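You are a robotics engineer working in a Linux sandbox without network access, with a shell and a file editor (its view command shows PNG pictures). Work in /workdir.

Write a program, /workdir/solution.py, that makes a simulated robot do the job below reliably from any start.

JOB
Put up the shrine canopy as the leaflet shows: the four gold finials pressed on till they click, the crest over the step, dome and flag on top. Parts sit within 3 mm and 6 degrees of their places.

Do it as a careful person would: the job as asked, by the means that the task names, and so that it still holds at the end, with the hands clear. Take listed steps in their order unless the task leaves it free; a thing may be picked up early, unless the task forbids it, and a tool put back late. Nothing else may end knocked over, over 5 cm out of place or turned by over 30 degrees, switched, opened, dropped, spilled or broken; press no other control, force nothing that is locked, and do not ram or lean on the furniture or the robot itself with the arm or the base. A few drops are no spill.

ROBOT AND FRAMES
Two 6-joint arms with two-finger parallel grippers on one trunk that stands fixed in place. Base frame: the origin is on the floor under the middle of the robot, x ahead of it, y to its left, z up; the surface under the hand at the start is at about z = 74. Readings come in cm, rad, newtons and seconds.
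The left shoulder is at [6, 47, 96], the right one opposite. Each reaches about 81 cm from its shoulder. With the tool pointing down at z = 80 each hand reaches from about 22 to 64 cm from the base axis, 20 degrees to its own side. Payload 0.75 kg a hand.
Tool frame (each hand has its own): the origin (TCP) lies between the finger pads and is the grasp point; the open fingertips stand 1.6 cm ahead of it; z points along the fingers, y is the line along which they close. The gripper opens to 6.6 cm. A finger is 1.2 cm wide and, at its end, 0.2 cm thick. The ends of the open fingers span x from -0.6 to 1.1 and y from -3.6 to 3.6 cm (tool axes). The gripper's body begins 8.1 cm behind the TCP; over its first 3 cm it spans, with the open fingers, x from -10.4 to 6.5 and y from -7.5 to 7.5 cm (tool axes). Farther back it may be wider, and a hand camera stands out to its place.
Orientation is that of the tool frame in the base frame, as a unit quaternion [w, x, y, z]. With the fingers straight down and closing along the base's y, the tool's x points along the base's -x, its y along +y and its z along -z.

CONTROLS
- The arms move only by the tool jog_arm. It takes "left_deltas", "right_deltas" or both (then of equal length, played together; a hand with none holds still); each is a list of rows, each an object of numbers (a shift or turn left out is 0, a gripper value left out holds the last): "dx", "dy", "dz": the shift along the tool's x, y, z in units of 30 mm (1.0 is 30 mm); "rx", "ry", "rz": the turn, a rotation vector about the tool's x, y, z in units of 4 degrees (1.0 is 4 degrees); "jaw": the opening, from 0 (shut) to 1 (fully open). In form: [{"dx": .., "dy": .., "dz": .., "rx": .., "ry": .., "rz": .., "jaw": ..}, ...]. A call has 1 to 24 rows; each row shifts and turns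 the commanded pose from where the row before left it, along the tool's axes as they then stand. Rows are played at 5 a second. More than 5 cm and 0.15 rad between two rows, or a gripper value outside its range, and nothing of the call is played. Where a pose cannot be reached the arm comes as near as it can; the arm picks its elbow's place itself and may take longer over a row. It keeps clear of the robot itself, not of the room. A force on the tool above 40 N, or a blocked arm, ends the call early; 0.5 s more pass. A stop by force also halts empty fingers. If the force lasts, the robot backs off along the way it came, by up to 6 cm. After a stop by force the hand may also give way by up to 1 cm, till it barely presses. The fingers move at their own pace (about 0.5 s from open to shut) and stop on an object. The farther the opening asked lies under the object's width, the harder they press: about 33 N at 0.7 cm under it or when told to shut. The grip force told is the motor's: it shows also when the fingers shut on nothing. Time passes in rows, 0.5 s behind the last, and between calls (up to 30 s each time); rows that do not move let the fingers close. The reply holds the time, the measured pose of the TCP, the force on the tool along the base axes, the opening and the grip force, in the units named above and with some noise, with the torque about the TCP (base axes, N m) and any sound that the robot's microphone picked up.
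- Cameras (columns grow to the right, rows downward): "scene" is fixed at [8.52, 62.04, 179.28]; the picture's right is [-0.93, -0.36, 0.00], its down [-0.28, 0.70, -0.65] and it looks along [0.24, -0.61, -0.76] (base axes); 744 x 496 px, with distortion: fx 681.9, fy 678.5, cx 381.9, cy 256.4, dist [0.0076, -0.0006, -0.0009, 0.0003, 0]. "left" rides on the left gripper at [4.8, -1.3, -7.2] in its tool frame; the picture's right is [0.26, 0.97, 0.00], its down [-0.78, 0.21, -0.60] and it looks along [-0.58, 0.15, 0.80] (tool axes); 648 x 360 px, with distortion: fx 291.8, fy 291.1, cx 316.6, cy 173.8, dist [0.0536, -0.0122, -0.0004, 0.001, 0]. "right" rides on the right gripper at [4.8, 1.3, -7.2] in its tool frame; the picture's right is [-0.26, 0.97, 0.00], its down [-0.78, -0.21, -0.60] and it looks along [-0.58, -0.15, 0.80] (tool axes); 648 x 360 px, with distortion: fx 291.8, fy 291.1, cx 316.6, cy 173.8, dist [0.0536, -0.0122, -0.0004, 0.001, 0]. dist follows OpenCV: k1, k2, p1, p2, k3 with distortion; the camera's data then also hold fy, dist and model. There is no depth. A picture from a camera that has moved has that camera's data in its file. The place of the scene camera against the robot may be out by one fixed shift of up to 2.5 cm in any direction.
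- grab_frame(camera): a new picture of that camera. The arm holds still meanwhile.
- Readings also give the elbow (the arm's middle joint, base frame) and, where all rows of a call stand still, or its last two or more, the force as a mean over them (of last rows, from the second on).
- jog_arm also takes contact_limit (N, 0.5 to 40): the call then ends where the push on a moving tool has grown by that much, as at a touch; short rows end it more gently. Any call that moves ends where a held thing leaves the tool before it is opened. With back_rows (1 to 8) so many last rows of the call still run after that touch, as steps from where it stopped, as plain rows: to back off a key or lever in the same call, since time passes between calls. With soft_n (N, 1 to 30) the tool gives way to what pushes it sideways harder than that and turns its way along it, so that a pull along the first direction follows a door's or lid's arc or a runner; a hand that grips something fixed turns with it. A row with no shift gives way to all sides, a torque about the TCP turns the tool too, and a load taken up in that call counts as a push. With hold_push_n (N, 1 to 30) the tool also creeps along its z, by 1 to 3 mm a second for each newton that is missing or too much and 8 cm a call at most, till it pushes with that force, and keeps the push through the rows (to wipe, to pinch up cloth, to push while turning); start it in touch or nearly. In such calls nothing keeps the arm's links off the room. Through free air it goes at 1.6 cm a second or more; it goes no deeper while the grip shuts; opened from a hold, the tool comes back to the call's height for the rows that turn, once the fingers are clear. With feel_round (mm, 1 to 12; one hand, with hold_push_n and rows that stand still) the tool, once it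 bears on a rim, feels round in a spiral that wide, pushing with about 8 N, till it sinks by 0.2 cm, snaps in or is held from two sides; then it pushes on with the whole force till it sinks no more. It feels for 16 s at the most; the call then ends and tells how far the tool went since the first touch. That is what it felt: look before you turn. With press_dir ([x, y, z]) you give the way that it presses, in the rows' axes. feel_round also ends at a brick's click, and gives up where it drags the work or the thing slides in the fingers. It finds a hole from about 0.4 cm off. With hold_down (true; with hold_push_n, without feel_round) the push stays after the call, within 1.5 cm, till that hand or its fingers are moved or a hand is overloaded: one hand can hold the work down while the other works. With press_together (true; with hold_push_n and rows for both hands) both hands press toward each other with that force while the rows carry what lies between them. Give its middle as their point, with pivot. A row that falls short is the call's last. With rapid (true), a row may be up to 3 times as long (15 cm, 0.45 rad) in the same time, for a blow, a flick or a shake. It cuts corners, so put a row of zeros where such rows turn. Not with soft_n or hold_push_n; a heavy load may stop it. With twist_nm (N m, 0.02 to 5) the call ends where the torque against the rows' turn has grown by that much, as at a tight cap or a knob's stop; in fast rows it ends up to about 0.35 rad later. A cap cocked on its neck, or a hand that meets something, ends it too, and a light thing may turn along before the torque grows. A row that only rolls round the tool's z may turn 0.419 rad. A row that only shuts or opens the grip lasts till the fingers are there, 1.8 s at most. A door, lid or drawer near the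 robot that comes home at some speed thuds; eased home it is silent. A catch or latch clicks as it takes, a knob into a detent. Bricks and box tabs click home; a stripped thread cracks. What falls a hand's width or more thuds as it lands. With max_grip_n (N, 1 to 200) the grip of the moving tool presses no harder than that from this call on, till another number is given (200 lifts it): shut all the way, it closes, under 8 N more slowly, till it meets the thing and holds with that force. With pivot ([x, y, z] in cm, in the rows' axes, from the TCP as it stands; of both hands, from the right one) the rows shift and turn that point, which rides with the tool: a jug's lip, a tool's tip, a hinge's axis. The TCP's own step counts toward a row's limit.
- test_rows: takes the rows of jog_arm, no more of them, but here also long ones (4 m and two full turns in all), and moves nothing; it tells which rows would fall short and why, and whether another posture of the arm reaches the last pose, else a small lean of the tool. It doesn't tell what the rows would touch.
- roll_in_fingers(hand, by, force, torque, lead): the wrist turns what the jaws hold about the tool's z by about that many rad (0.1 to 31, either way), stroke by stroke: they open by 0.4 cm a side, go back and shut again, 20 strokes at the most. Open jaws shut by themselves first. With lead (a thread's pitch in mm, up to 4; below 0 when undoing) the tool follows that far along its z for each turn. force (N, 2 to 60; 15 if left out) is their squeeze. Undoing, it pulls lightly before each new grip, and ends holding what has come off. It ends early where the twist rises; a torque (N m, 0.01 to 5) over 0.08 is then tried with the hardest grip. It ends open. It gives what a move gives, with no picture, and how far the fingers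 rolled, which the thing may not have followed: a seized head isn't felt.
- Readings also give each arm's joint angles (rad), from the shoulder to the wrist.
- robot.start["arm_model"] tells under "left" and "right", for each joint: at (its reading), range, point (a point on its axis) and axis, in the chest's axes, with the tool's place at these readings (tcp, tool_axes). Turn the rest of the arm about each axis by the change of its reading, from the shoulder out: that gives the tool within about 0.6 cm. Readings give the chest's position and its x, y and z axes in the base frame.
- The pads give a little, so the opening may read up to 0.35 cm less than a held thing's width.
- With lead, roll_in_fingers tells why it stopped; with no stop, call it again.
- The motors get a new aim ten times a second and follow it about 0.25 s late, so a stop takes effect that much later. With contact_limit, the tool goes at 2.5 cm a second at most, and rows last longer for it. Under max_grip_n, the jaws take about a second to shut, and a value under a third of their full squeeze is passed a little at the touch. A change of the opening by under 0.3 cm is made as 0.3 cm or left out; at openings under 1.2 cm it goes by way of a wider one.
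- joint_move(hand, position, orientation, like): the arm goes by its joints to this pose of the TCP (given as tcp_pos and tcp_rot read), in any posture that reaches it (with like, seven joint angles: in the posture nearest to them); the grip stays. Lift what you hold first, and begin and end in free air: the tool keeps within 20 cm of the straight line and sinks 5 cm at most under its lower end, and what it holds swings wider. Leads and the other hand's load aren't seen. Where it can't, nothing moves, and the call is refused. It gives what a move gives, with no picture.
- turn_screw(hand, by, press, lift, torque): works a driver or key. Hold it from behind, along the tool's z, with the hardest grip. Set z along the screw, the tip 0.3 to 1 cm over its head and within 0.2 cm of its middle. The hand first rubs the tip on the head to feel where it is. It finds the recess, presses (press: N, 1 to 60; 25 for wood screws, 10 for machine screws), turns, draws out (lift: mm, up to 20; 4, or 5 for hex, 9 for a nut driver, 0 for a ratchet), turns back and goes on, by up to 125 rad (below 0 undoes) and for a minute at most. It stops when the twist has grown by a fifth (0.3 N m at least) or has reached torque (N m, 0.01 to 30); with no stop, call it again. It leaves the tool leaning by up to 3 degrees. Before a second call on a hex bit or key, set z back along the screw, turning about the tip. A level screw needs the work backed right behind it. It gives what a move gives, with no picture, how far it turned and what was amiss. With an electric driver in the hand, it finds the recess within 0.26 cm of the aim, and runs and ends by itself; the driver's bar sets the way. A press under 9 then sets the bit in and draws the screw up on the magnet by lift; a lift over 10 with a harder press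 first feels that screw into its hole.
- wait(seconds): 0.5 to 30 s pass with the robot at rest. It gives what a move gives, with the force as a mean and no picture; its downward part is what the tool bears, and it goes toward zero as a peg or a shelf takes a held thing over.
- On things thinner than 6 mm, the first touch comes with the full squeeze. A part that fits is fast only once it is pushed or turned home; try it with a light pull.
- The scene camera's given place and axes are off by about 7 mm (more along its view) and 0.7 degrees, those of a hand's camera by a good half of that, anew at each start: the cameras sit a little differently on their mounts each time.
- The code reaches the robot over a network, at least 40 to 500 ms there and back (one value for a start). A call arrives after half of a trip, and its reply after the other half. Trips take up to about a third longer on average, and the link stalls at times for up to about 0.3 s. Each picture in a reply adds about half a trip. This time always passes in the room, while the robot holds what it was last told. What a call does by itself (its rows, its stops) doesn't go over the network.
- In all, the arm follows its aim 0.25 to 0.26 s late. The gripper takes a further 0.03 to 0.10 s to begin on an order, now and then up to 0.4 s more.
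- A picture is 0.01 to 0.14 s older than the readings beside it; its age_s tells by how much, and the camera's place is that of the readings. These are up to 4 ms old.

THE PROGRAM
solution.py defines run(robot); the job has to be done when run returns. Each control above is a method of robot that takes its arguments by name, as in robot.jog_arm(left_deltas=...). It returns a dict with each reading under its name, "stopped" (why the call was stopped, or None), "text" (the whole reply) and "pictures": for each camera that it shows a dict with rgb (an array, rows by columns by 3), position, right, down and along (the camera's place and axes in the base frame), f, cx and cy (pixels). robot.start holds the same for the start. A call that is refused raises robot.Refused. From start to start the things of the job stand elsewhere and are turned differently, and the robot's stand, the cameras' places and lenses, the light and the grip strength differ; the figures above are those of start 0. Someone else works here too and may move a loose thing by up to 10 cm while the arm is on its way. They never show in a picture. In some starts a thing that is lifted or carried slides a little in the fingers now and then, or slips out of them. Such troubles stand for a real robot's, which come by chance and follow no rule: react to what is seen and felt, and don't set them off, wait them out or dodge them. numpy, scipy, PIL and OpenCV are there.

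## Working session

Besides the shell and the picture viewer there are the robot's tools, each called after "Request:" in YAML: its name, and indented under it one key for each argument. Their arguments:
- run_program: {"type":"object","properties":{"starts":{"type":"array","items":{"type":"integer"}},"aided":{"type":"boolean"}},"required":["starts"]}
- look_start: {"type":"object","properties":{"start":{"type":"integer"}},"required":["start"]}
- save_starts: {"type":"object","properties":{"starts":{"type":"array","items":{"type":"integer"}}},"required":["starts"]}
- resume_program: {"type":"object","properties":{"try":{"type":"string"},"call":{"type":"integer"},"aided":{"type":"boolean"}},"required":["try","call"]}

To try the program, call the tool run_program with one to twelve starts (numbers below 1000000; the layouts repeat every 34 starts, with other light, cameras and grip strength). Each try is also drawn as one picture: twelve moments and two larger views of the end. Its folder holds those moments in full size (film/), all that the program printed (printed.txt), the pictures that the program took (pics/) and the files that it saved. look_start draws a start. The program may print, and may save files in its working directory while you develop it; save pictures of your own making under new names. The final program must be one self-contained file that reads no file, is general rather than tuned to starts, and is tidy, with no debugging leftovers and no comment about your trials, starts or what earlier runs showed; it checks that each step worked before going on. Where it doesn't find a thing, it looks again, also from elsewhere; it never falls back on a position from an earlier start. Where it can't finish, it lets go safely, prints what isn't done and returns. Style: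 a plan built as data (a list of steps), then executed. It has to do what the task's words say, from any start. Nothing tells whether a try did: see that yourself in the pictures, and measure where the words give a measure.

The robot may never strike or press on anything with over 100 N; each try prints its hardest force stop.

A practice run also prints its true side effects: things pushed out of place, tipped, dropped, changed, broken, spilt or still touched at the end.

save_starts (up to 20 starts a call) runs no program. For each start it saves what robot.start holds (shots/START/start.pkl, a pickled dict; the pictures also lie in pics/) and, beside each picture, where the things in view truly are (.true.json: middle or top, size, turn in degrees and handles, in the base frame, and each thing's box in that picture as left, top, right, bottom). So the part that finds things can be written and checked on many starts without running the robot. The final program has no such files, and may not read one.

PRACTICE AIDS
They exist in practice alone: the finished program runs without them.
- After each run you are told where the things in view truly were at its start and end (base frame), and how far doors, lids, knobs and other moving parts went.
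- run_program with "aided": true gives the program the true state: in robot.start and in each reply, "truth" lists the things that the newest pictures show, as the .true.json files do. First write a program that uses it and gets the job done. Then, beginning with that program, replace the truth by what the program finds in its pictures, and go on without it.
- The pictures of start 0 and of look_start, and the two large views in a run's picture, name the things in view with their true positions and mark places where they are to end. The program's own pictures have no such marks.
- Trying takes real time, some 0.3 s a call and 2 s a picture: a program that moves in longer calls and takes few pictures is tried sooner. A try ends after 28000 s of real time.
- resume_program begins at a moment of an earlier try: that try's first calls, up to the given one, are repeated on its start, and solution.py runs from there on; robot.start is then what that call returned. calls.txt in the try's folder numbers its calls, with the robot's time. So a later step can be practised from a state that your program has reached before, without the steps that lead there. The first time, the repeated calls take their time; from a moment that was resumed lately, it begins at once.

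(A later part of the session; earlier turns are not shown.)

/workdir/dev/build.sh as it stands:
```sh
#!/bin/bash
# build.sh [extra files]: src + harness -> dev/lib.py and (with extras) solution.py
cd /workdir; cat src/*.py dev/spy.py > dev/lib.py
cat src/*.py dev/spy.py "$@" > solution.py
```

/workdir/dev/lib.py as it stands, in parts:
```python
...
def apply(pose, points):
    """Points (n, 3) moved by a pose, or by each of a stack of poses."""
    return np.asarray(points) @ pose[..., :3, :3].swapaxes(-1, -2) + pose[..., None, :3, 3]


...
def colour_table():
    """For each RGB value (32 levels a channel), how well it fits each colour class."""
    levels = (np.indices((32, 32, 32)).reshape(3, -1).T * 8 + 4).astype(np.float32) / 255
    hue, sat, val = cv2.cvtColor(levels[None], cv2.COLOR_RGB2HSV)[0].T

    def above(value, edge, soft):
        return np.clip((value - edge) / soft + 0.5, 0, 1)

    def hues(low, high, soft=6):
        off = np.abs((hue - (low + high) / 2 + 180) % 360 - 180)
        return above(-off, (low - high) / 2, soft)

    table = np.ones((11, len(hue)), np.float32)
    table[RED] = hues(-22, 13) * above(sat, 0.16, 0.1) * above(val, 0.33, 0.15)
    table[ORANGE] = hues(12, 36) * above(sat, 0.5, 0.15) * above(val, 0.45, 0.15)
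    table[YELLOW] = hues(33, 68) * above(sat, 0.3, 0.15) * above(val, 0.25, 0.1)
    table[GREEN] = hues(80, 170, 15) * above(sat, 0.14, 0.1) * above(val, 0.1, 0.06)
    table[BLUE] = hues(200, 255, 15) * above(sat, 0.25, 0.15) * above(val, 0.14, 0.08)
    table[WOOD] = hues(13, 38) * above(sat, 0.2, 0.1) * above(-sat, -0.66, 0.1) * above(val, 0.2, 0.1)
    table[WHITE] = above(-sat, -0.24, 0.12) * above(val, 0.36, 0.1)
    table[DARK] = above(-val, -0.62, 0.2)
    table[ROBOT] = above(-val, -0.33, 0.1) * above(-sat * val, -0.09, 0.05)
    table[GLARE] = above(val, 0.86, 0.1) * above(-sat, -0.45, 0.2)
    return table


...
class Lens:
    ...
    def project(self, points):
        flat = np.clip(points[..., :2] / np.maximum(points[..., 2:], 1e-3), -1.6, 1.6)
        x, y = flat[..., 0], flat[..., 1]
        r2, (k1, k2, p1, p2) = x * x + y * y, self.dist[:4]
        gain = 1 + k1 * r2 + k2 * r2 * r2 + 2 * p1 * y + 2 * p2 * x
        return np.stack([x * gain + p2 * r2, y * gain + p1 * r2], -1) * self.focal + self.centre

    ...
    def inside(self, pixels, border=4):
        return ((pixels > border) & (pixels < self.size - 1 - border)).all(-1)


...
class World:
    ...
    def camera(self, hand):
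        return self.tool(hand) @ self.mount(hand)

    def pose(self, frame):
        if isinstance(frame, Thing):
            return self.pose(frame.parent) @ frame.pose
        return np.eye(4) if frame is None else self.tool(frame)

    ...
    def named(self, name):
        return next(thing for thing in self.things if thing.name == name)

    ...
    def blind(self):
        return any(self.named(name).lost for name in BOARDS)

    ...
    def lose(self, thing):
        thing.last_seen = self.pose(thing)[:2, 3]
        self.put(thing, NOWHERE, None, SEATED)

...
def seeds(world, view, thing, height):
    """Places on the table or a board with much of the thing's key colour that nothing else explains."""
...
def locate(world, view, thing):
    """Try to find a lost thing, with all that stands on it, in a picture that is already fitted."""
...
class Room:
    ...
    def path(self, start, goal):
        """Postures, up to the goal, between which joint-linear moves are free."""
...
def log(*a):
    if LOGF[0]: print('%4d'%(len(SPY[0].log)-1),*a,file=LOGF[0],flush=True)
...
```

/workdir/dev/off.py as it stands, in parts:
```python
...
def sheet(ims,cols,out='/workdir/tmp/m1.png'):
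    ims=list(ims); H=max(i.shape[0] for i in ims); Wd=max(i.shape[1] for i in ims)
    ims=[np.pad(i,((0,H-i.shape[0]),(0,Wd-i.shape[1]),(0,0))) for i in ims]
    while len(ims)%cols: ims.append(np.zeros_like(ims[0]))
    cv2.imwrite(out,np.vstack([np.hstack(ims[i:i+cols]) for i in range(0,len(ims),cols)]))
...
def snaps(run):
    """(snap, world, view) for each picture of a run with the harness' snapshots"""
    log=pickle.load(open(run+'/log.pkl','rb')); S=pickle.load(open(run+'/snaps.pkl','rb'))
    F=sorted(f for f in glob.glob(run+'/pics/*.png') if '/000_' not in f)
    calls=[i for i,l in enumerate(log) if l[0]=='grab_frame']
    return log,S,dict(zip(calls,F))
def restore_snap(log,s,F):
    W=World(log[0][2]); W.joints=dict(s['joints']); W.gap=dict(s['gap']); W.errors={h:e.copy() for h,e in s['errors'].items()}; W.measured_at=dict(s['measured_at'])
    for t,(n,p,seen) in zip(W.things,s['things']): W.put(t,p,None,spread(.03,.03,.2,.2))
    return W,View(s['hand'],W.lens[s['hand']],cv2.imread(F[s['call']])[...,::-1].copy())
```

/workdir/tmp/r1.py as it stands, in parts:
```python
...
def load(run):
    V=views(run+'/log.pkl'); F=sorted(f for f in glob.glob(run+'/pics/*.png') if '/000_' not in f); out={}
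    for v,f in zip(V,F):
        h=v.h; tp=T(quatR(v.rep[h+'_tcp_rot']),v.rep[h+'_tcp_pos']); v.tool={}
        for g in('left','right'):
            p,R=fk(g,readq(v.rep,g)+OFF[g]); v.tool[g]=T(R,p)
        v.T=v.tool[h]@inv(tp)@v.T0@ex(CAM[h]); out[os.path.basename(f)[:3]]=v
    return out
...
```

Request:
run_program:
  starts: [18,0]
  aided: true

```text
start 18: the program ran to its end; ended at 972 s after 850 calls; force stops 0; side effects: none; picture: runs/024_start18/film.png
truly, at the start (base frame, cm): canopy plinth middle [43.3, 2.9, 75.4], turned -87.0 degrees; pillar middle [45.9, 40.9, 82.4], turned -87.0 degrees; pillar middle [46.3, 35.3, 82.4], turned -87.0 degrees; pillar middle [46.6, 29.7, 82.4], turned -87.0 degrees; pillar middle [46.9, 24.1, 82.4], turned -87.0 degrees; back screen middle [53.4, 32.9, 80.7], turned -87.0 degrees; side railing middle [38.6, 38.0, 77.2], turned -87.0 degrees; side railing middle [39.3, 26.1, 77.2], turned -87.0 degrees; canopy roof middle [50.1, -27.0, 77.7], turned -87.0 degrees; dome middle [33.7, -11.9, 77.1], turned -87.0 degrees; saffron flag middle [56.1, -9.7, 74.4], turned 81.0 degrees; crest middle [35.9, -34.3, 77.6], turned -87.0 degrees; gold finial middle [31.5, 40.0, 77.7], turned -87.0 degrees; gold finial middle [31.8, 34.4, 77.7], turned -87.0 degrees; gold finial middle [32.1, 28.9, 77.7], turned -87.0 degrees; gold finial middle [32.4, 23.3, 77.7], turned -87.0 degrees
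truly, at the end (base frame, cm): canopy plinth middle [32.4, 0.1, 75.4], turned -88.0 degrees; pillar middle [27.7, -7.6, 83.2], turned -150.0 degrees; pillar middle [27.1, 7.2, 83.2], turned -131.0 degrees; pillar middle [39.5, -7.1, 83.2], turned -147.0 degrees; back screen middle [39.2, 0.4, 81.5], turned -88.0 degrees; side railing middle [33.6, -7.3, 78.0], turned 3.0 degrees; side railing middle [33.1, 7.5, 78.0], turned -177.0 degrees; canopy roof middle [33.3, 0.0, 90.7], turned -87.0 degrees; dome middle [33.3, 0.0, 94.3], turned -51.0 degrees; saffron flag middle [56.1, -9.7, 74.4], turned 81.0 degrees; crest middle [26.5, -0.4, 91.6], turned -88.0 degrees; gold finial middle [27.1, 7.2, 91.7], turned -132.0 degrees; gold finial middle [38.8, 7.7, 91.7], turned -117.0 degrees; gold finial middle [27.7, -7.6, 91.7], turned 164.0 degrees; gold finial middle [39.5, -7.1, 91.7], turned 139.0 degrees; pillar board middle [42.4, 32.3, 75.3], turned -87.0 degrees
front right finial: the finial cannot be passed to the other hand
flag: no grasp leads from the flag to its place
flag: no grasp leads from the flag to its place
flag: no grasp leads from the flag to its place
flag: no grasp leads from the flag to its place
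flag: no grasp leads from the flag to its place
flag: no grasp leads from the flag to its place
Not done: flag, look the shrine over

start 0: the program ran to its end; ended at 1317 s after 1162 calls; force stops 0; side effects: none; picture: runs/024_start0/film.png
truly, at the start (base frame, cm): canopy plinth middle [39.4, -24.2, 75.4], turned -95.0 degrees; pillar middle [44.7, 16.5, 82.4], turned -77.0 degrees; pillar middle [45.9, 11.1, 82.4], turned -77.0 degrees; pillar middle [47.2, 5.6, 82.4], turned -77.0 degrees; pillar middle [48.5, 0.2, 82.4], turned -77.0 degrees; back screen middle [53.4, 9.9, 80.7], turned -77.0 degrees; side railing middle [37.9, 12.5, 77.2], turned -77.0 degrees; side railing middle [40.6, 0.8, 77.2], turned -77.0 degrees; canopy roof middle [49.4, -51.6, 77.7], turned -94.0 degrees; dome middle [58.7, -28.1, 77.1], turned -80.0 degrees; saffron flag middle [24.1, -63.6, 74.4], turned 11.0 degrees; crest middle [34.6, -57.3, 77.6], turned -94.0 degrees; gold finial middle [30.5, 13.2, 77.7], turned -77.0 degrees; gold finial middle [31.8, 7.8, 77.7], turned -77.0 degrees; gold finial middle [33.1, 2.3, 77.7], turned -77.0 degrees; gold finial middle [34.3, -3.1, 77.7], turned -77.0 degrees
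truly, at the end (base frame, cm): canopy plinth middle [32.9, -18.9, 75.4], turned -92.0 degrees; pillar middle [28.2, -11.4, 83.2], turned -140.0 degrees; pillar middle [27.7, -26.2, 83.2], turned 137.0 degrees; pillar middle [39.9, -11.7, 83.2], turned -63.0 degrees; pillar middle [39.5, -26.6, 83.2], turned -62.0 degrees; back screen middle [39.7, -19.1, 81.5], turned -92.0 degrees; side railing middle [33.6, -26.3, 78.0], turned 178.0 degrees; side railing middle [34.1, -11.5, 78.0], turned 178.0 degrees; canopy roof middle [33.8, -19.0, 90.7], turned -92.0 degrees; dome middle [33.8, -19.0, 94.3], turned -62.0 degrees; saffron flag middle [35.0, -18.4, 99.4], turned 26.0 degrees; crest middle [27.0, -18.8, 91.6], turned -92.0 degrees; gold finial middle [28.2, -11.4, 91.7], turned -76.0 degrees; gold finial middle [39.9, -11.7, 91.7], turned -106.0 degrees; gold finial middle [39.5, -26.6, 91.7], turned -107.0 degrees; gold finial middle [27.7, -26.2, 91.7], turned -167.0 degrees
find the parts: the flag is nowhere to be seen
flag: joint_move was refused: it found no way there; nothing moved
flag: joint_move was refused: it found no way there; nothing moved
flag: joint_move was refused: it found no way there; nothing moved
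flag: the flag does not sit in its place
look the shrine over: the screen is not where it was
look the shrine over: the screen is not where it was
look the shrine over: the screen is not where it was
look the shrine over: the screen is not where it was
look the shrine over: the railing is not where it was
look the shrine over: the railing is not where it was
Not done: look the shrine over
```

```bash
cd /workdir; grep -c . runs/024_start*/log.txt; grep -h "TEXT" runs/024_start*/log.txt | cut -c1-220 | head -40
```

```text
runs/024_start0/log.txt:197
runs/024_start18/log.txt:194
 672 TEXT jog_arm heard: snap
 711 TEXT jog_arm heard: snap
 752 TEXT jog_arm heard: snap
 799 TEXT jog_arm heard: snap
 581 TEXT jog_arm heard: snap
 654 TEXT jog_arm heard: snap
 698 TEXT jog_arm heard: snap
 743 TEXT jog_arm heard: snap
```

View /workdir/runs/024_start0/film.png

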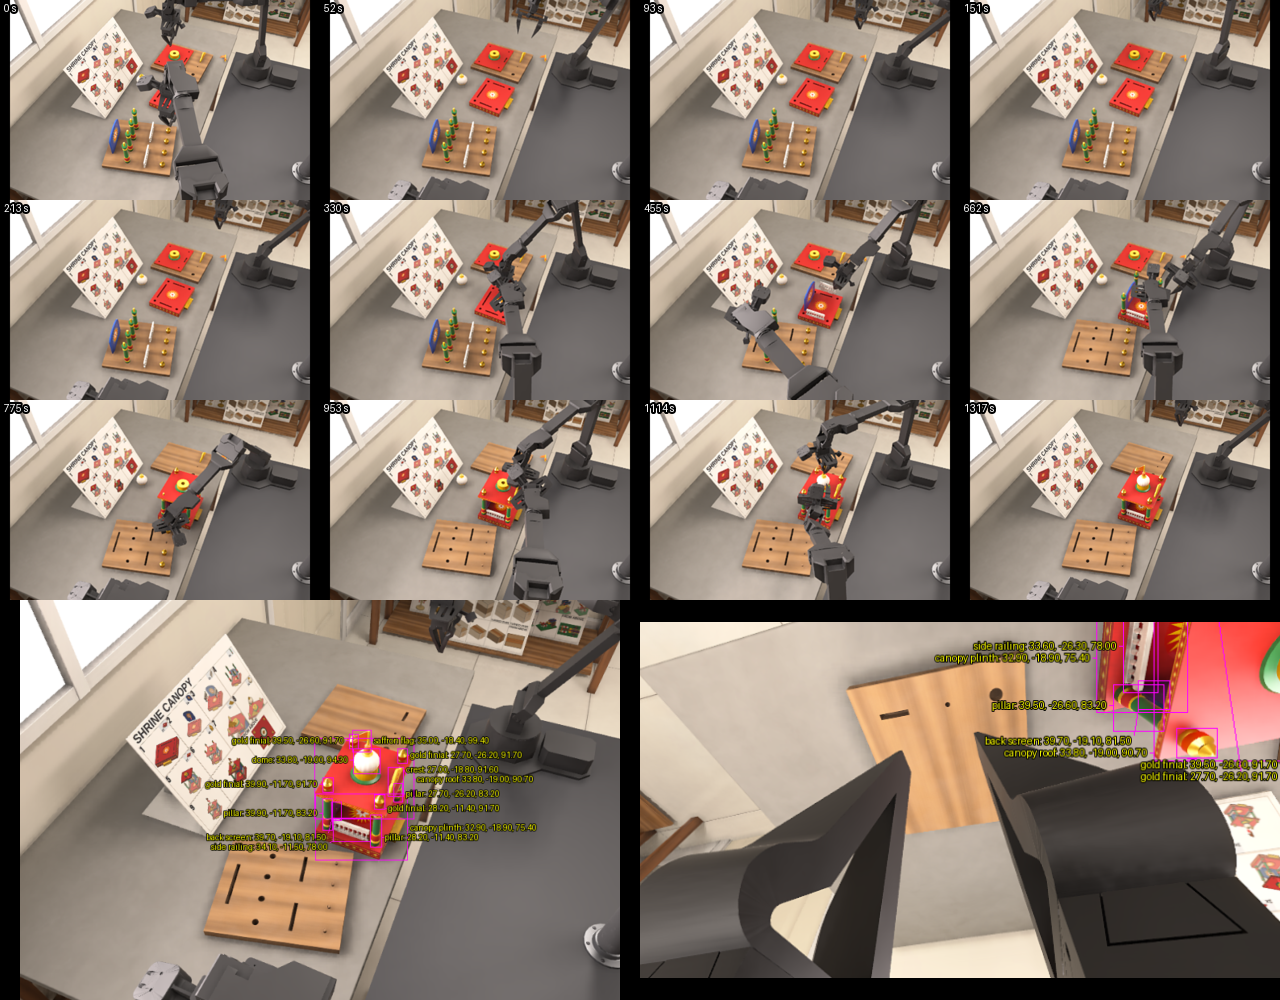

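```bash
cd /workdir
cut -c1-170 runs/024_start0/log.txt | awk 'NR<=12 || /finial/ {p=1} /== crest/ {p=1} {print}' | sed -n '1,14p;84,197p'
```

```text
   0 == find the parts t 0.0 cpu 1
 151 !! TROUBLE the flag is nowhere to be seen | survey find
 218    confirm flag [True, True]
 224    confirm dome [True, True]
 224 == get the flag out of the way t 310.1 cpu 63
 224 [('parts tray', array([41.97,  7.59, 74.06]), -77), ('roof tray', array([ 43.92, -51.23,  73.97]), -93), ('plinth', array([ 39.69, -24.23,  74.  ]), -95), ('dome', a
 224 == get the dome out of the way t 310.1 cpu 63
 224 == draw the plinth within reach t 310.1 cpu 63
 239    drawn [ 0.14  0.38 -0.02  0.27 -0.02 -1.56] [ 0.07 -0.04 -0.03  0.12  0.42 -0.34] 1.73 44/52 255/284
 242    drawn [ 0.07  0.3   0.01  0.09  0.02 -1.23] [ 0.07 -0.05 -0.02 -0.12  0.11 -0.4 ] 1.73 36/51 243/266
 245    drawn [ 0.15  0.45  0.02  0.05  0.11 -1.32] [ 0.07 -0.04 -0.05  0.11  0.14 -0.57] 1.73 33/52 213/220
 250 == back screen t 337.6 cpu 65
 250 screen left 27 45.0 [-5.25  0.    7.95]
 272    tip [-0.26  0.18  1.97] rot [ 0.26 -3.67 -0.33] [-1.3, 2.9, 2.8] 7/15 65/68 105/124 151/151
 630    tip [-0.    0.05 -0.43] rot [-0.12 -0.3   0.19] [1.0, 0.6, 3.2] 117/148 161/168 0/0 130/157
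 633    tip [-0.02  0.04 -1.95] rot [ 0.13 -0.05  0.07] [1.6, 2.8, 11.7] 99/133 128/132 17/21 116/143
 637    seated [-0.02  0.03  0.08  0.08 -0.07  0.13] 141/162 172/176 [([33.8, -18.9, 90.7], 0)]
 637 == back right finial t 716.3 cpu 95
 637 finial right 153 0.0 [0.   0.   2.05]
 662    tip [-0.01 -0.15  2.39] rot [0.8  1.02 0.3 ] [8.7, 6.1, -1.8] 17/30 1/4 60/76 131/145
 665    tip [0.01 0.07 1.08] rot [0.07 0.01 0.16] [-0.8, -0.1, 3.6] 20/28 0/9 57/71 125/143
 669    tip [-0.05  0.05 -0.48] rot [0.06 0.41 0.38] [1.3, 0.7, 4.7] 13/29 5/6 49/57 135/144
 670       press  [-0.05  0.   -0.81] [1.2, 0.6, 6.5] [([39.4, -26.5, 91.8], 1)]
 671       press  [-0.22  0.12 -0.87] [6.1, 3.3, 15.5] [([39.5, -26.4, 91.8], 1)]
 672 TEXT jog_arm heard: snap
 672       press heard: snap [-0.21  0.09 -0.97] [8.0, 5.1, 21.1] [([39.5, -26.4, 91.7], 1)]
 673       press  [-0.25  0.17 -1.01] [7.1, 5.7, 25.5] [([39.6, -26.4, 91.7], 0)]
 674       rest  [([39.5, -26.5, 91.7], 0)]
 679    seated [-0.04  0.05  0.09 -0.49 -0.44 -0.08] 22/35 20/33 [([39.5, -26.5, 91.7], 0)]
 679 == front right finial t 761.2 cpu 98
 679 finial right 36 15.0 [-0.16 -0.09  2.03]
 702    tip [0.   0.09 2.39] rot [-0.47  0.4   0.19] [6.7, 5.5, -2.3] 12/24 11/16 12/12 185/207
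 705    tip [-0.04 -0.01  1.1 ] rot [-0.24  0.27 -0.39] [0.7, -0.6, 4.3] 11/25 6/9 11/11 184/206
 709    tip [-0.24 -0.17 -0.4 ] rot [-1.51  1.9   0.02] [1.4, 1.7, 4.4] 10/26 2/9 7/7 180/197
 710       press  [ 0.   -0.07 -0.86] [4.0, 3.9, 7.9] [([27.5, -26.2, 91.9], 2)]
 711 TEXT jog_arm heard: snap
 711       press heard: snap [-0.04 -0.12 -1.03] [6.5, 9.0, 19.2] [([27.5, -26.1, 91.7], 2)]
 712       press  [-0.1  -0.15 -1.07] [5.4, 6.3, 25.3] [([27.6, -26.1, 91.7], 0)]
 713       rest  [([27.6, -26.1, 91.7], 0)]
 718    seated [-0.11  0.04  0.13  1.14  2.74  0.04] 44/44 14/33 [([27.6, -26.1, 91.7], 0)]
 718 == back left finial t 802.9 cpu 101
 718 finial right 171 15.0 [ 0.16 -0.09  2.03]
 741    tip [-0.08  0.14  2.44] rot [ 1.3   1.02 -0.26] [5.7, 6.3, -1.6] 9/39 15/37 30/31 0/0
 744    tip [-0.07  0.02  1.15] rot [-0.37 -0.16  0.01] [-0.7, 0.4, 3.3] 10/35 20/35 29/31 0/0
 749    tip [-0.02  0.03 -0.57] rot [-1.05 -0.71 -0.15] [1.0, 1.0, 4.2] 12/42 19/21 24/24 0/0
 750       press  [-0.16  0.04 -0.81] [3.8, 3.8, 10.9] [([40.0, -11.7, 91.8], 1)]
 751       press  [-0.26  0.13 -0.83] [6.3, 7.0, 15.0] [([40.1, -11.6, 91.8], 1)]
 752 TEXT jog_arm heard: snap
 752       press heard: snap [-0.15  0.04 -0.92] [5.4, 8.4, 17.9] [([40.0, -11.7, 91.7], 1)]
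 753       press  [-0.19  0.05 -0.94] [5.7, 8.3, 19.6] [([40.0, -11.7, 91.7], 1)]
 754       press  [-0.2   0.07 -0.95] [6.1, 8.6, 23.7] [([40.0, -11.7, 91.7], 1)]
 755       press  [-0.24  0.1  -0.95] [6.3, 9.3, 27.9] [([40.0, -11.7, 91.7], 1)]
 756       rest  [([40.0, -11.7, 91.7], 0)]
 761    seated [-0.01  0.11  0.08  0.3  -0.99  0.15] 23/47 28/39 [([40.0, -11.7, 91.7], 0)]
 761 == front left finial t 850.8 cpu 106
 761 finial right 173 30.0 [ 0.3  -0.17  1.96]
 786    tip [-0.    0.07  2.36] rot [-0.    0.   -0.22] [4.7, 7.0, -2.2] 19/45 31/40 79/131 82/107
 789    tip [0.06 0.14 1.08] rot [ 0.01 -0.21 -0.06] [1.4, 1.6, 5.6] 16/46 24/36 77/126 76/83
 795    tip [-0.17  0.04 -0.31] rot [-0.58 -0.28  0.44] [-0.7, -0.7, 4.2] 10/37 21/32 55/93 53/58
 796       press  [-0.15 -0.14 -0.77] [0.7, 1.4, 5.3] [([28.2, -11.1, 91.9], 0)]
 797       press  [-0.17  0.13 -0.77] [-0.7, 1.1, 9.5] [([28.4, -11.1, 91.9], 0)]
 798       press  [-0.29  0.25 -0.83] [2.6, 4.5, 14.9] [([28.5, -11.0, 91.8], 1)]
 799 TEXT jog_arm heard: snap
 799       press heard: snap [-0.31  0.19 -0.91] [3.0, 6.4, 19.4] [([28.4, -11.0, 91.7], 0)]
 800       press  [-0.16  0.1  -0.93] [3.6, 6.5, 22.4] [([28.4, -11.2, 91.7], 1)]
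 801       press  [-0.19  0.16 -0.96] [4.5, 7.3, 25.6] [([28.4, -11.2, 91.7], 1)]
 802       rest  [([28.4, -11.2, 91.7], 1)]
 807    seated [ 0.01  0.02  0.13  0.46 -0.41 -0.13] 30/64 31/56 [([28.2, -11.2, 91.7], 0)]
 807 == crest t 901.2 cpu 109
 807 crest right 9 0.0 [0.  0.  2.3]
 834    tip [-0.    0.03  2.4 ] rot [-0.17  8.4  -0.19] [-0.9, -0.8, 4.2] 27/28 29/31 71/113 131/177
 837    tip [-0.42  0.15  1.25] rot [ 0.22  9.46 -0.22] [1.4, -0.4, 5.1] 26/27 28/32 60/104 132/171
 843    tip [-0.66  0.09 -0.27] rot [0.2  9.7  0.21] [-1.2, 0.5, 9.8] 24/25 30/36 47/92 100/145
 846    tip [-0.5   0.03 -0.65] rot [-0.16  9.5   0.36] [4.7, 7.0, 12.4] 22/22 25/26 38/80 99/130
 849    tip [-0.4   0.02 -0.57] rot [-0.17  9.66  0.64] [5.0, 9.5, 11.5] 20/21 26/29 38/79 57/130
 852    tip [-0.28 -0.04 -0.52] rot [-0.21  9.75  0.81] [6.0, 12.9, 9.7] 21/22 28/33 43/75 63/150
 855    tip [ 0.07 -0.05 -0.59] rot [-0.47  8.55  0.8 ] [5.4, 13.6, 8.9] 22/23 23/27 36/72 63/152
 858    tip [ 0.12 -0.02 -0.55] rot [ 0.15 -0.06  0.02] [-4.1, -4.6, -0.2] 22/22 23/29 37/70 68/132
 861    tip [ 0.04  0.07 -0.94] rot [0.49 0.26 0.16] [0.0, 2.5, 6.4] 27/29 25/32 34/68 79/118
 865    seated [ 0.09  0.    0.   -0.31  0.18  0.01] 33/33 44/46 [([27.0, -18.9, 91.6], 0)]
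 865 == dome t 960.1 cpu 119
 865 dome right 6 15.0 [-0.31 -0.08  5.96]
 889    tip [-0.02 -0.05  2.32] rot [-0.16 -0.17 -0.2 ] [7.3, 6.1, 0.5] 55/77 75/87 91/119 162/233
 892    tip [0.03 0.   1.07] rot [-0.14  0.02 -0.13] [1.1, 0.5, 4.8] 55/77 65/78 99/129 159/222
 898    tip [ 0.07  0.04 -0.32] rot [0.06 1.02 0.2 ] [-0.2, 0.7, 5.1] 59/80 48/65 101/138 130/189
 901    tip [ 0.08 -0.04 -1.13] rot [ 0.24 -0.3   0.08] [7.6, 7.9, 4.1] 63/85 45/65 110/145 107/178
 905    seated [ 0.05 -0.04  0.06 -0.1  -0.48 -0.26] 84/99 52/65 [([33.9, -19.0, 94.3], 0)]
 905 == flag t 1000.0 cpu 122
 905 flag right 218 75.0 [0.   1.11 0.95]
 927 REFUSED joint_move it found no way there; nothing moved
 927 !! TROUBLE joint_move was refused: it found no way there; nothing moved | fit bring run approach watch go_to_best travel swing call
 936 REFUSED joint_move it found no way there; nothing moved
 936 !! TROUBLE joint_move was refused: it found no way there; nothing moved | fit bring run approach watch go_to_best travel swing call
 945 REFUSED joint_move it found no way there; nothing moved
 945 !! TROUBLE joint_move was refused: it found no way there; nothing moved | fit bring run approach watch go_to_best travel swing call
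 955    tip [-0.04  0.07  2.34] rot [-0.07 -0.69 -1.5 ] [1.5, 5.2, -0.3] 12/29 32/38 26/29 54/68
 958    tip [-0.05 -0.02  1.24] rot [ 0.19 -0.37 -1.41] [1.6, 2.6, 3.5] 12/28 39/50 26/33 50/71
 964    tip [ 0.07  0.   -0.53] rot [-0.7  -0.99 -2.18] [0.8, 0.9, 4.3] 4/22 37/43 38/45 57/67
 967    tip [ 0.05 -0.16 -1.01] rot [-1.02 -1.08 -0.82] [5.8, 11.9, 1.5] 0/18 40/46 42/49 49/64
 970    tip [ 0.06 -0.25 -1.06] rot [-1.54 -2.22 -1.26] [4.7, 10.7, 6.4] 0/18 44/46 40/50 54/59
 973    tip [ 0.08 -0.25 -1.09] rot [-1.27 -3.49 -1.49] [6.3, 7.8, 10.5] 0/14 44/47 40/48 54/62
 976    tip [ 0.09 -0.25 -1.11] rot [-0.94 -4.44 -1.77] [4.9, 4.6, 15.0] 0/13 42/44 41/50 56/64
 981    seated [ 0.02 -0.05 -0.1   0.43  1.02 -5.82] 27/33 46/63 [([35.2, -18.4, 99.5], 0)]
 981 !! TROUBLE the flag does not sit in its place | fit bring
 981 flag right 19 0.0 [0.  0.  1.8]
1004    tip [-0.02 -0.01  2.74] rot [-0.31  0.29  0.41] [3.2, 2.5, -2.6] 20/20 26/40 77/87 33/36
1007    tip [0.01 0.07 1.25] rot [ 0.01 -0.29  0.38] [6.8, 7.1, 3.5] 13/15 30/37 69/80 31/34
1011    tip [-0.01 -0.02 -0.33] rot [ 0.31 -1.06  0.46] [6.1, 5.4, 4.2] 13/15 31/36 47/60 32/34
1014    tip [ 0.05  0.02 -1.41] rot [-0.04 -0.3   0.42] [2.9, 2.9, 9.7] 16/20 18/23 38/56 29/32
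1018    seated [ 0.06 -0.02 -0.03  0.11 -1.2  -2.55] 54/65 48/69 [([35.0, -18.4, 99.4], 0)]
1018 == look the shrine over t 1120.2 cpu 131
1029 !! TROUBLE the screen is not where it was | inspect insist
1038    confirm plinth [True, True]
1046    confirm screen [True, True]
1056 !! TROUBLE the screen is not where it was | inspect insist
1065    confirm plinth [True, True]
1072    confirm screen [True, True]
1082 !! TROUBLE the screen is not where it was | inspect insist
1091    confirm plinth [True, True]
1098    confirm screen [True, True]
1108 !! TROUBLE the screen is not where it was | inspect insist
1117    confirm plinth [True, True]
1124    confirm screen [True, True]
1134 !! TROUBLE the railing is not where it was | inspect insist
1143    confirm plinth [True, True]
1149    confirm railing [True, True]
1159 !! TROUBLE the railing is not where it was | inspect insist
1162 END t 1316.9 cpu 171
```

```bash
cd /workdir && python3 - <<'E'
import pickle
for r in ['022_start18','024_start0']:
    L=pickle.load(open(f'runs/{r}/log.pkl','rb'))
    for i,(n,k,rep) in enumerate(L):
        t=rep.get('text','')
        if 'heard' in t: print(r,i,n,[l for l in t.split('\n') if 'heard' in l], [k for k in rep if 'sound' in k or 'heard' in k])
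L=pickle.load(open('runs/024_start0/log.pkl','rb'))
print(L[672][2]['text']); print(L[672][2].keys())
for i in (926,927,936): print(L[i][0],L[i][1], L[i][2].get('left_tcp_pos'), L[i][2].get('right_tcp_pos'), L[i][2].get('left_joint angles'))
E
grep -n "finial\|TROUBLE\|== " runs/024_start18/log.txt | cut -c1-200 | sed -n '12,40p'; cat dev/off.py dev/lay.py
```

```text
024_start0 672 jog_arm ['heard: snap'] ['heard']
024_start0 711 jog_arm ['heard: snap'] ['heard']
024_start0 752 jog_arm ['heard: snap'] ['heard']
024_start0 799 jog_arm ['heard: snap'] ['heard']
clock: 754.3
left_tcp_pos: [34.76, -13.83, 99.61]
left_tcp_rot: [0.396, 0.736, 0.546, -0.054]
left_contact_force: [-3.0, 8.9, -0.4]
left_moment: [0.13, 0.11, 0.03]
left_finger_gap: 3.43
left_finger_force: 0.1
left_joint angles: [1.147, 0.648, 0.0, 1.028, -0.094, 0.649, -0.67]
left_elbow: [15.39, 26.2, 116.3]
right_tcp_pos: [39.34, -26.02, 91.94]
right_tcp_rot: [0.022, -0.199, 0.979, 0.024]
right_contact_force: [8.0, 5.1, 21.1]
right_moment: [-0.23, 0.34, 0.02]
right_finger_gap: 1.92
right_finger_force: 33.0
right_joint angles: [0.546, 0.175, 0.0, 1.831, 0.033, 1.08, 0.131]
right_elbow: [15.52, -41.2, 124.48]
right joints allow a turn about the tool's z of: [2.793, -3.142]
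chest position: [-0.01, 0.03, 96.02]
chest axes: [[1.0, 0.0, 0.0003], [0.0, 1.0, -0.0002], [-0.0003, 0.0002, 1.0]]
heard: snap
dict_keys(['stopped', 'text', 'clock', 'left_tcp_pos', 'left_tcp_rot', 'left_contact_force', 'left_moment', 'left_finger_gap', 'left_finger_force', 'left_joint angles', 'left_elbow', 'right_tcp_pos', 'right_tcp_rot', 'right_contact_force', 'right_moment', 'right_finger_gap', 'right_finger_force', 'right_joint angles', 'right_elbow', "right joints allow a turn about the tool's z of", 'chest position', 'chest axes', 'heard', 'truth', 'pictures'])
joint_move {'hand': 'left', 'position': [54.99683213449593, 12.890584683226932, 102.18173068576661], 'like': [0.5737762316096653, 0.31090989536767377, 0.0, 1.8118490253307447, -0.32963964958303327, -0.3228241904335614, -0.8743218050975341], 'orientation': [0.5979237344408782, 0.6273938095420384, 0.4766743256250225, 0.14712512644185768]} [54.84, 13.29, 101.19] [32.95, -18.34, 101.12] [0.571, 0.312, 0.0, 1.827, -0.333, -0.312, -0.873]
joint_move {'hand': 'left', 'position': [37.80009863353956, -4.613483638172294, 97.72512675878285], 'like': [0.8641477655190356, 0.727598861070958, 0.0, 1.7255803619657135, -0.5069002346572822, -1.2936434442635925, -1.284290862360396], 'orientation': [0.8076420289467886, 0.5803060326858356, 0.04221602610468865, 0.09579701794455142]} None None None
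joint_move {'hand': 'left', 'position': [37.68436817607524, -4.518688624307316, 97.66724799590875], 'like': [0.8648398905016091, 0.7259344600176905, 0.0, 1.7323674690095674, -0.5053665133467051, -1.2977856915708834, -1.2874229948154468], 'orientation': [0.8076125424543098, 0.5803261973770496, 0.04227452055863773, 0.09589760591337228]} None None None
89: 494 == roof t 552.6 cpu 52
97: 535 == back right finial t 596.7 cpu 54
98: 535 finial left 173 30.0 [ 0.3  -0.17  1.96]
120: 591 == front right finial t 664.4 cpu 59
121: 591 finial left 137 15.0 [ 0.09 -0.16  2.03]
122: 607 !! TROUBLE the finial cannot be passed to the other hand | fit bring fetch hand_over
123: 619    confirm finial [True, True]
124: 619 finial left 137 15.0 [ 0.09 -0.16  2.03]
140: 664 == back left finial t 754.5 cpu 66
141: 664 finial left 68 0.0 [0.   0.   2.05]
155: 708 == front left finial t 805.0 cpu 69
156: 708 finial left 85 0.0 [0.   0.   2.05]
169: 752 == crest t 856.0 cpu 72
179: 800 == dome t 908.4 cpu 78
187: 844 == flag t 958.1 cpu 82
188: 844 !! TROUBLE no grasp leads from the flag to its place | fit bring fetch choose
189: 844 !! TROUBLE no grasp leads from the flag to its place | fit bring fetch choose
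190: 844 !! TROUBLE no grasp leads from the flag to its place | fit bring fetch choose
191: 844 !! TROUBLE no grasp leads from the flag to its place | fit bring fetch choose
192: 844 !! TROUBLE no grasp leads from the flag to its place | fit bring fetch choose
193: 844 !! TROUBLE no grasp leads from the flag to its place | fit bring fetch choose
"""offline helpers (not part of the solution)"""
import sys,pickle,glob,os,time; sys.path.insert(0,'/workdir/dev')
from lib import *
np.set_printoptions(precision=2,suppress=True,linewidth=200)
def add_truth(W,truth,sig=1.):
    t={}
    for x in truth: t.setdefault(x['name'],x)
    P=lambda x,dy,z:shift(x['centre'][0],x['centre'][1],z)@turn(2,x['yaw']*DEG)@shift(0,dy,0)
    s=spread(.3*sig,.03,.1,1.*sig); put=lambda n,p,s=s:W.put(W.named(n),p,None,s)
    put('plinth',P(t['canopy plinth'],.9,74)); put('parts tray',P(t['back screen'],-11,74)); put('roof tray',P(t['canopy roof'],-5,74))
    d=t.get('dome')
    if d and d['tilt']<5: put('dome',P(d,0,d['foot_top_z'][0]+1.2))
    d=t.get('saffron flag')
    if d and d['tilt']>80: put('flag',P(d,0,d['centre'][2]+.08)@turn(0,d['tilt']*DEG)@shift(-1.35,0,-2.05),spread(.4,.1,5,5))
def pics(run):
    log=pickle.load(open(run+'/log.pkl','rb')); F=sorted(f for f in glob.glob(run+'/pics/*.png') if '/000_' not in f); last=log[0][2]; i=0
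    for n,k,rep,*c in log:
        if 'left_tcp_pos' in rep: last=rep
        if n=='grab_frame': yield os.path.basename(F[i])[:-4],k['camera'],last,rep['pictures'][k['camera']]; i+=1
def view_of(W,h,rep,pic):
    W.read(rep); W.joints[h]=W.refine(h,W.joints[h],camera_pose(pic)@inv(W.lens[h].mount))
    return View(h,W.lens[h],pic['rgb'])
def overlay(W,v,sc=2,robot=False,things=None,title=''):
    things=W.things if things is None else things
    placed=W.in_camera(v.hand,things); im=cv2.resize(np.clip(v.image,0,255).astype(np.uint8)[...,::-1],None,fx=sc,fy=sc,interpolation=cv2.INTER_CUBIC)
    px=lambda p:tuple(np.round(((p+.5)*sc-.5)*16).astype(int))
    if things:
        e=visible_edges(v.lens,placed,len(things))
        if len(e.owners):
            poses=np.array([p for _,p in placed]); rot=poses[e.owners,:3,:3]
            P=np.einsum('nij,nj->ni',rot,e.points)+poses[e.owners,:3,3]; n=edge_normals(v.lens,P,np.einsum('nij,nj->ni',rot,e.tangents)); u=v.lens.project(P)
            o=v.find_edges(u,n,e.sides,np.full(len(u),2.5))
            for a,b in zip(u,o): cv2.circle(im,px(a),int(8*sc),(255,0,255) if not np.isfinite(b) else (255,255,0) if abs(b)<.6 else (255,0,0),-1,cv2.LINE_AA,4)
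    if robot:
        for s,p in placed[len(things):]:
            for q in s.pieces:
                P=apply(p,np.vstack([q.lower,q.upper])); k=len(q.lower)
                for i,j in [(i,(i+1)%k) for i in range(k)]+[(k+i,k+(i+1)%k) for i in range(k)]+[(i,k+i) for i in range(k)]:
                    L=P[i]+np.linspace(0,1,12)[:,None]*(P[j]-P[i]); L=L[L[:,2]>.8]
                    if len(L)>1: cv2.polylines(im,[((v.lens.project(L)+.5)*sc).astype(np.int32)],False,(0,255,0),1)
    im=im[::-1,::-1].copy(); cv2.putText(im,title,(5,18),0,.6,(255,0,255),2); return im
def sheet(ims,cols,out='/workdir/tmp/m1.png'):
    ims=list(ims); H=max(i.shape[0] for i in ims); Wd=max(i.shape[1] for i in ims)
    ims=[np.pad(i,((0,H-i.shape[0]),(0,Wd-i.shape[1]),(0,0))) for i in ims]
    while len(ims)%cols: ims.append(np.zeros_like(ims[0]))
    cv2.imwrite(out,np.vstack([np.hstack(ims[i:i+cols]) for i in range(0,len(ims),cols)]))
def cal18(W):
    W.errors['left'][0]=np.radians([-.2,.5,-.5,-.4,2.2,-2.9]); W.errors['right'][0]=np.radians([.4,.6,-1.1,-1.3,1.5,2.2])
    W.errors['left'][1]=np.r_[-.36,.3,.45,np.radians([-.28,-.05,.17])]; W.errors['right'][1]=np.r_[-.02,-.2,-.44,np.radians([-.22,-.31,-.12])]
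    for k in(0,18): W.cov[k:k+12,k:k+12]*=.05
def errs(W): return ' | '.join('%s %s %s'%(np.degrees(e[0]).round(1),e[1,:3].round(2),np.degrees(e[1,3:]).round(1)) for e in W.errors.values())
def snaps(run):
    """(snap, world, view) for each picture of a run with the harness' snapshots"""
    log=pickle.load(open(run+'/log.pkl','rb')); S=pickle.load(open(run+'/snaps.pkl','rb'))
    F=sorted(f for f in glob.glob(run+'/pics/*.png') if '/000_' not in f)
    calls=[i for i,l in enumerate(log) if l[0]=='grab_frame']
    return log,S,dict(zip(calls,F))
def restore_snap(log,s,F):
    W=World(log[0][2]); W.joints=dict(s['joints']); W.gap=dict(s['gap']); W.errors={h:e.copy() for h,e in s['errors'].items()}; W.measured_at=dict(s['measured_at'])
    for t,(n,p,seen) in zip(W.things,s['things']): W.put(t,p,None,spread(.03,.03,.2,.2))
    return W,View(s['hand'],W.lens[s['hand']],cv2.imread(F[s['call']])[...,::-1].copy())
import json,glob,numpy as np
def layout(s):
    out={}
    for c in('scene','left','right'):
        for t in json.load(open(f'/workdir/shots/{s}/pics/000_{c}.true.json'))['things']:
            L=out.setdefault(t['name'],[])
            if not any(np.allclose(t['centre'],u['centre']) for u in L): L.append(t)
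    return out
```

```bash
cd /workdir && python3 - <<'E'
import pickle,numpy as np
L=pickle.load(open('runs/024_start0/log.pkl','rb'))
for i,(n,k,rep) in enumerate(L[:225]):
    if n=='grab_frame':
        t=[t for t in rep['truth'] if 'flag' in t['name']]
        p=rep['pictures'][k['camera']]
        print(i,k['camera'][0],np.round(p['position']).astype(int),[(x.get('box')) for x in t],end=' | ')
print([t for t in rep['truth'] if 'flag' in t['name']])
E
```

```text
7 l [ 20  45 116] [None] | 10 l [ 32  21 108] [None] | 15 r [ 21 -40 116] [None] | 18 r [ 38 -63 110] [None] | 21 r [ 47 -36 102] [None] | 24 r [ 29 -17  98] [None] | 27 r [ 43 -22  98] [None] | 30 r [ 20 -23 105] [None] | 33 r [ 33 -48 109] [None] | 36 r [ 38 -36  97] [None] | 41 l [47 28 92] [None] | 46 l [33 -2 94] [None] | 49 l [ 42   8 108] [None] | 52 l [ 24   1 100] [None] | 55 l [ 31   5 109] [None] | 58 l [ 14  -3 100] [None] | 64 r [ 20 -28 100] [None] | 67 r [ 35 -28 107] [None] | 72 l [ 36  15 111] [None] | 77 r [ 15 -60 106] [None] | 82 l [ 14  35 108] [None] | 87 r [ 48 -33 100] [None] | 90 r [ 56 -59 100] [None] | 95 l [ 47  15 111] [None] | 100 r [ 37 -60 106] [None] | 105 l [ 45  26 103] [None] | 110 r [ 35 -33 100] [None] | 113 r [ 26 -51 109] [None] | 118 l [ 22  12 110] [None] | 123 r [ 40 -74 101] [None] | 128 l [ 36  47 107] [None] | 133 r [ 54 -32 110] [None] | 136 r [ 60 -54 110] [None] | 141 l [ 31  12 104] [None] | 146 r [ 49 -58 102] [None] | 151 l [ 58  55 102] [None] | 156 l [ 23  33 121] [None] | 159 l [ 29  30 114] [None] | 164 r [ 33 -12 123] [None] | 167 r [ 24 -43 120] [None] | 170 r [ 38 -45  98] [None] | 173 r [ 24 -24 104] [None] | 176 r [ 27 -46 100] [None] | 179 r [ 37 -21 101] [None] | 182 r [ 49 -46  96] [None] | 185 r [25 -7 98] [None] | 191 l [ 29  -4 109] [None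] | 194 l [ 39  -8 100] [None] | 197 l [ 18   8 106] [None] | 200 l [ 24 -10  94] [None] | 204 l [43 30 99] [None] | 208 l [28  2 97] [None] | 214 r [ 35 -57  92] [None] | 218 r [ 30 -63  88] [None] | 223 r [ 58 -30  99] [None] | 224 r [ 58 -30  99] [None] | [{'name': 'saffron flag', 'centre': [24.1, -63.6, 74.4], 'size': [4.0, 1.3, 6.9], 'yaw': 11.0, 'tilt': 96, 'foot_top_z': [73.2, 75.6]}]
```

```bash
cd /workdir && cat > tmp/f1.py <<'E'
import sys; sys.path.insert(0,'/workdir/dev')
from off import *
run=glob.glob('/workdir/runs/'+sys.argv[1]+'*')[0]; P=np.array(eval(sys.argv[2])); last=int(sys.argv[3])
log,S,F=snaps(run); ims=[]
for s in S:
    if s['call']>last: break
    W,v=restore_snap(log,s,F); p=apply(inv(W.camera(v.hand)),[P]); u=v.lens.project(p)[0]
    if p[0,2]>0 and v.lens.inside(u):
        im=np.pad(np.clip(v.image,0,255).astype(np.uint8)[...,::-1],((50,50),(50,50),(0,0))); x,y=u.astype(int)+50
        c=cv2.resize(im[y-50:y+50,x-50:x+50][::-1,::-1],None,fx=2,fy=2); cv2.putText(c,'%d d%d'%(s['call'],p[0,2]),(3,14),0,.5,(255,0,255),1); ims.append(c)
sheet(ims,7)
E
python3 tmp/f1.py 024_start0 "[24.1,-63.6,74.4]" 220
```

```text
(no output)
```

View /workdir/tmp/m1.png

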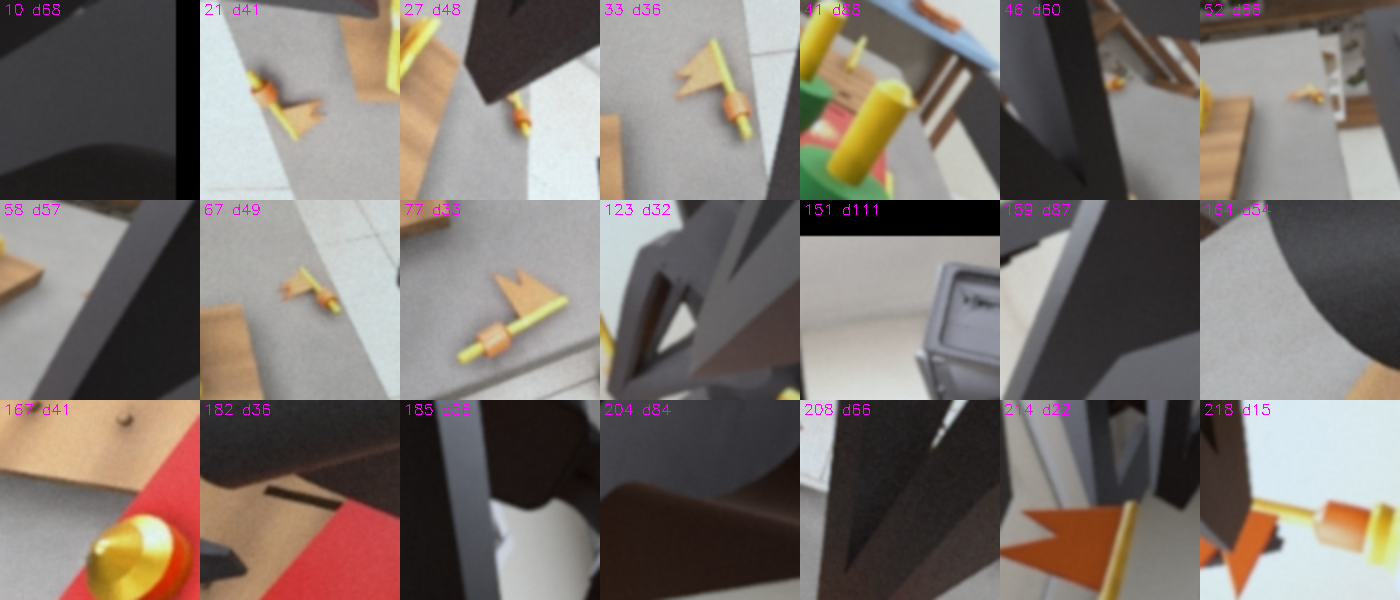

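```bash
cd /workdir && ls runs/024_start0/pics | sed -n '1,5p;140,142p' && sed -i "s|F=sorted(f for f in glob.glob(run+'/pics/\*.png') if '/000_' not in f)|F=sorted((f for f in glob.glob(run+'/pics/*.png') if '/000_' not in f),key=lambda f:int(os.path.basename(f).split('_')[0]))|" dev/off.py && cat > tmp/f2.py <<'E'
import sys; sys.path.insert(0,'/workdir/dev')
from off import *
import lib
run=glob.glob('/workdir/runs/'+sys.argv[1]+'*')[0]; P=np.array(eval(sys.argv[2])); last=int(sys.argv[3]); name=sys.argv[4]
log,S,F=snaps(run)
for s in S:
    if s['call']>last: break
    W,v=restore_snap(log,s,F); p=apply(inv(W.camera(v.hand)),[P]); u=v.lens.project(p)[0]
    if 0<p[0,2]<50 and v.lens.inside(u) and not W.blind():
        t=W.named(name); W.lose(t); x,y=u.astype(int)
        hsv=cv2.cvtColor(v.image[max(0,y-12):y+12,max(0,x-12):x+12]/255,cv2.COLOR_RGB2HSV).reshape(-1,3); hsv=hsv[hsv[:,1]>.25]
        print(s['call'],'d%d'%p[0,2],'hsv',np.median(hsv,0) if len(hsv) else '',[q.round(1) for q in seeds(W,v,t,.3)][:4],round(locate(W,v,t)),W.pose(t)[:3,3])
E
python3 tmp/f2.py 024_start0 "[24.1,-63.6,74.4]" 220 flag; sed -i 's/table\[ORANGE\] = hues(12, 36) \* above(sat, 0.5, 0.15)/table[ORANGE] = hues(12, 36) * above(sat, 0.42, 0.3)/' src/30_vision.py; bash dev/build.sh; python3 tmp/f2.py 024_start0 "[24.1,-63.6,74.4]" 220 flag
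```

```text
000_left.json
000_left.png
000_right.json
000_right.png
000_scene.json
1138_left.png
1142_left.json
1142_left.png
21 d41 hsv [35.79  0.36  0.82] [array([ 22.7, -64.6,  74. ]), array([ 49.3, -51.2,  79.4]), array([ 34.1, -56.7,  76. ]), array([ 38.6, -41.3,  76. ])] 0 [    0.     0. -1000.]
27 d48 hsv [31.27  0.41  0.71] [array([ 35.1, -52. ,  76. ]), array([ 49.1, -48.9,  77.1]), array([ 21.8, -63.5,  74. ]), array([ 33.4, -39.1,  76. ])] 0 [    0.     0. -1000.]
33 d36 hsv [37.04  0.31  0.81] [array([ 22.9, -64.6,  74. ]), array([ 34.2, -55.9,  76. ]), array([ 32.8, -47.7,  76. ]), array([ 34.5, -61.1,  76. ])] 0 [    0.     0. -1000.]
67 d49 hsv [35.6   0.39  0.78] [array([ 34.1, -47.6,  76. ]), array([ 22.7, -64.4,  74. ]), array([ 38.2, -40.3,  76. ]), array([ 34.1, -55.9,  76. ])] 0 [    0.     0. -1000.]
77 d33 hsv [32.9   0.4   0.83] [array([ 22.8, -64.6,  74. ]), array([ 30.5, -41.7,  75.1]), array([ 34.7, -59.4,  76. ]), array([ 21.9, -61.1,  74. ])] 0 [    0.     0. -1000.]
123 d32 hsv [32.24  0.31  0.64] [array([ 51.1, -63.8,  75. ]), array([ 21.9, -62.8,  74. ]), array([ 33.8, -59.6,  76. ]), array([ 41.6, -63.1,  75.2])] 0 [    0.     0. -1000.]
167 d41 hsv [28.32  0.54  0.73] [array([ 22.9, -64.6,  74. ]), array([ 34.3, -59.1,  76. ]), array([ 48.5, -51.7,  79.4]), array([ 21.7, -61.2,  74. ])] 54 [ 21.53 -62.09  74.3 ]
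182 d36 hsv [16.64  0.28  0.24] [array([ 32.9, -56.1,  76. ]), array([ 36.2, -48.2,  76. ]), array([ 48. , -48.5,  77.2]), array([ 39. , -60.5,  76. ])] 0 [    0.     0. -1000.]
214 d22 hsv [32.15  0.28  0.78] [array([ 22.4, -64. ,  74. ]), array([ 33.8, -60.2,  75.9]), array([ 21.4, -60.8,  74. ]), array([ 31.5, -48.5,  76. ])] 61 [ 22.39 -61.62  75.55]
218 d15 hsv [25.24  0.34  0.7 ] [array([ 22.5, -63.6,  74. ]), array([ 33.4, -58. ,  75.9]), array([ 23.6, -66.4,  74. ]), array([ 21.5, -60.5,  74. ])] 30 [ 22.12 -62.21  74.8 ]
21 d41 hsv [35.79  0.36  0.82] [array([ 22.7, -64.5,  74. ]), array([ 49.4, -51.5,  79.4]), array([ 36.2, -52.2,  76. ]), array([ 34.1, -57.4,  76. ])] 0 [    0.     0. -1000.]
27 d48 hsv [31.27  0.41  0.71] [array([ 48.8, -51.8,  79.4]), array([ 35.1, -52. ,  76. ]), array([ 21.8, -63.5,  74. ]), array([ 49.1, -48.5,  77.1])] 0 [    0.     0. -1000.]
33 d36 hsv [37.04  0.31  0.81] [array([ 22.9, -64.5,  74. ]), array([ 34.2, -55.9,  76. ]), array([ 32.8, -47.7,  76. ]), array([ 34.5, -61.1,  76. ])] 0 [    0.     0. -1000.]
67 d49 hsv [35.6   0.39  0.78] [array([ 34.1, -47.6,  76. ]), array([ 22.7, -64.2,  74. ]), array([ 38.2, -40.3,  76. ]), array([ 17.8, -88. ,  74. ])] 12 [ 21.9  -62.09  74.88]
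77 d33 hsv [32.9   0.4   0.83] [array([ 22.7, -64.4,  74. ]), array([ 30.5, -41.7,  75.1]), array([ 34.7, -59.4,  76. ]), array([ 30.4, -47.5,  75.4])] 0 [    0.     0. -1000.]
123 d32 hsv [32.24  0.31  0.64] [array([ 51.1, -63.8,  75. ]), array([ 21.9, -62.7,  74. ]), array([ 33.8, -59.6,  76. ]), array([ 41.6, -63.1,  75.2])] 0 [    0.     0. -1000.]
167 d41 hsv [28.32  0.54  0.73] [array([ 23. , -64.6,  74. ]), array([ 34.3, -59.1,  76. ]), array([ 21.7, -61.3,  74. ]), array([ 48.5, -51.7,  79.4])] 60 [ 21.87 -61.84  75.45]
182 d36 hsv [16.64  0.28  0.24] [array([ 32.9, -56.1,  76. ]), array([ 35.8, -48.3,  76. ]), array([ 48. , -48.4,  77.2]), array([ 26.7, -89.3,  74. ])] 0 [    0.     0. -1000.]
214 d22 hsv [32.15  0.28  0.78] [array([ 22.3, -63.8,  74. ]), array([ 33.8, -60.2,  75.9]), array([ 23. , -66.9,  74. ]), array([ 31.5, -48.5,  76. ])] 59 [ 22.01 -61.67  74.38]
218 d15 hsv [25.24  0.34  0.7 ] [array([ 23.1, -64.2,  74. ]), array([ 33.4, -58. ,  75.9]), array([ 21.6, -60.9,  74. ])] 50 [ 22.36 -62.16  74.78]
```

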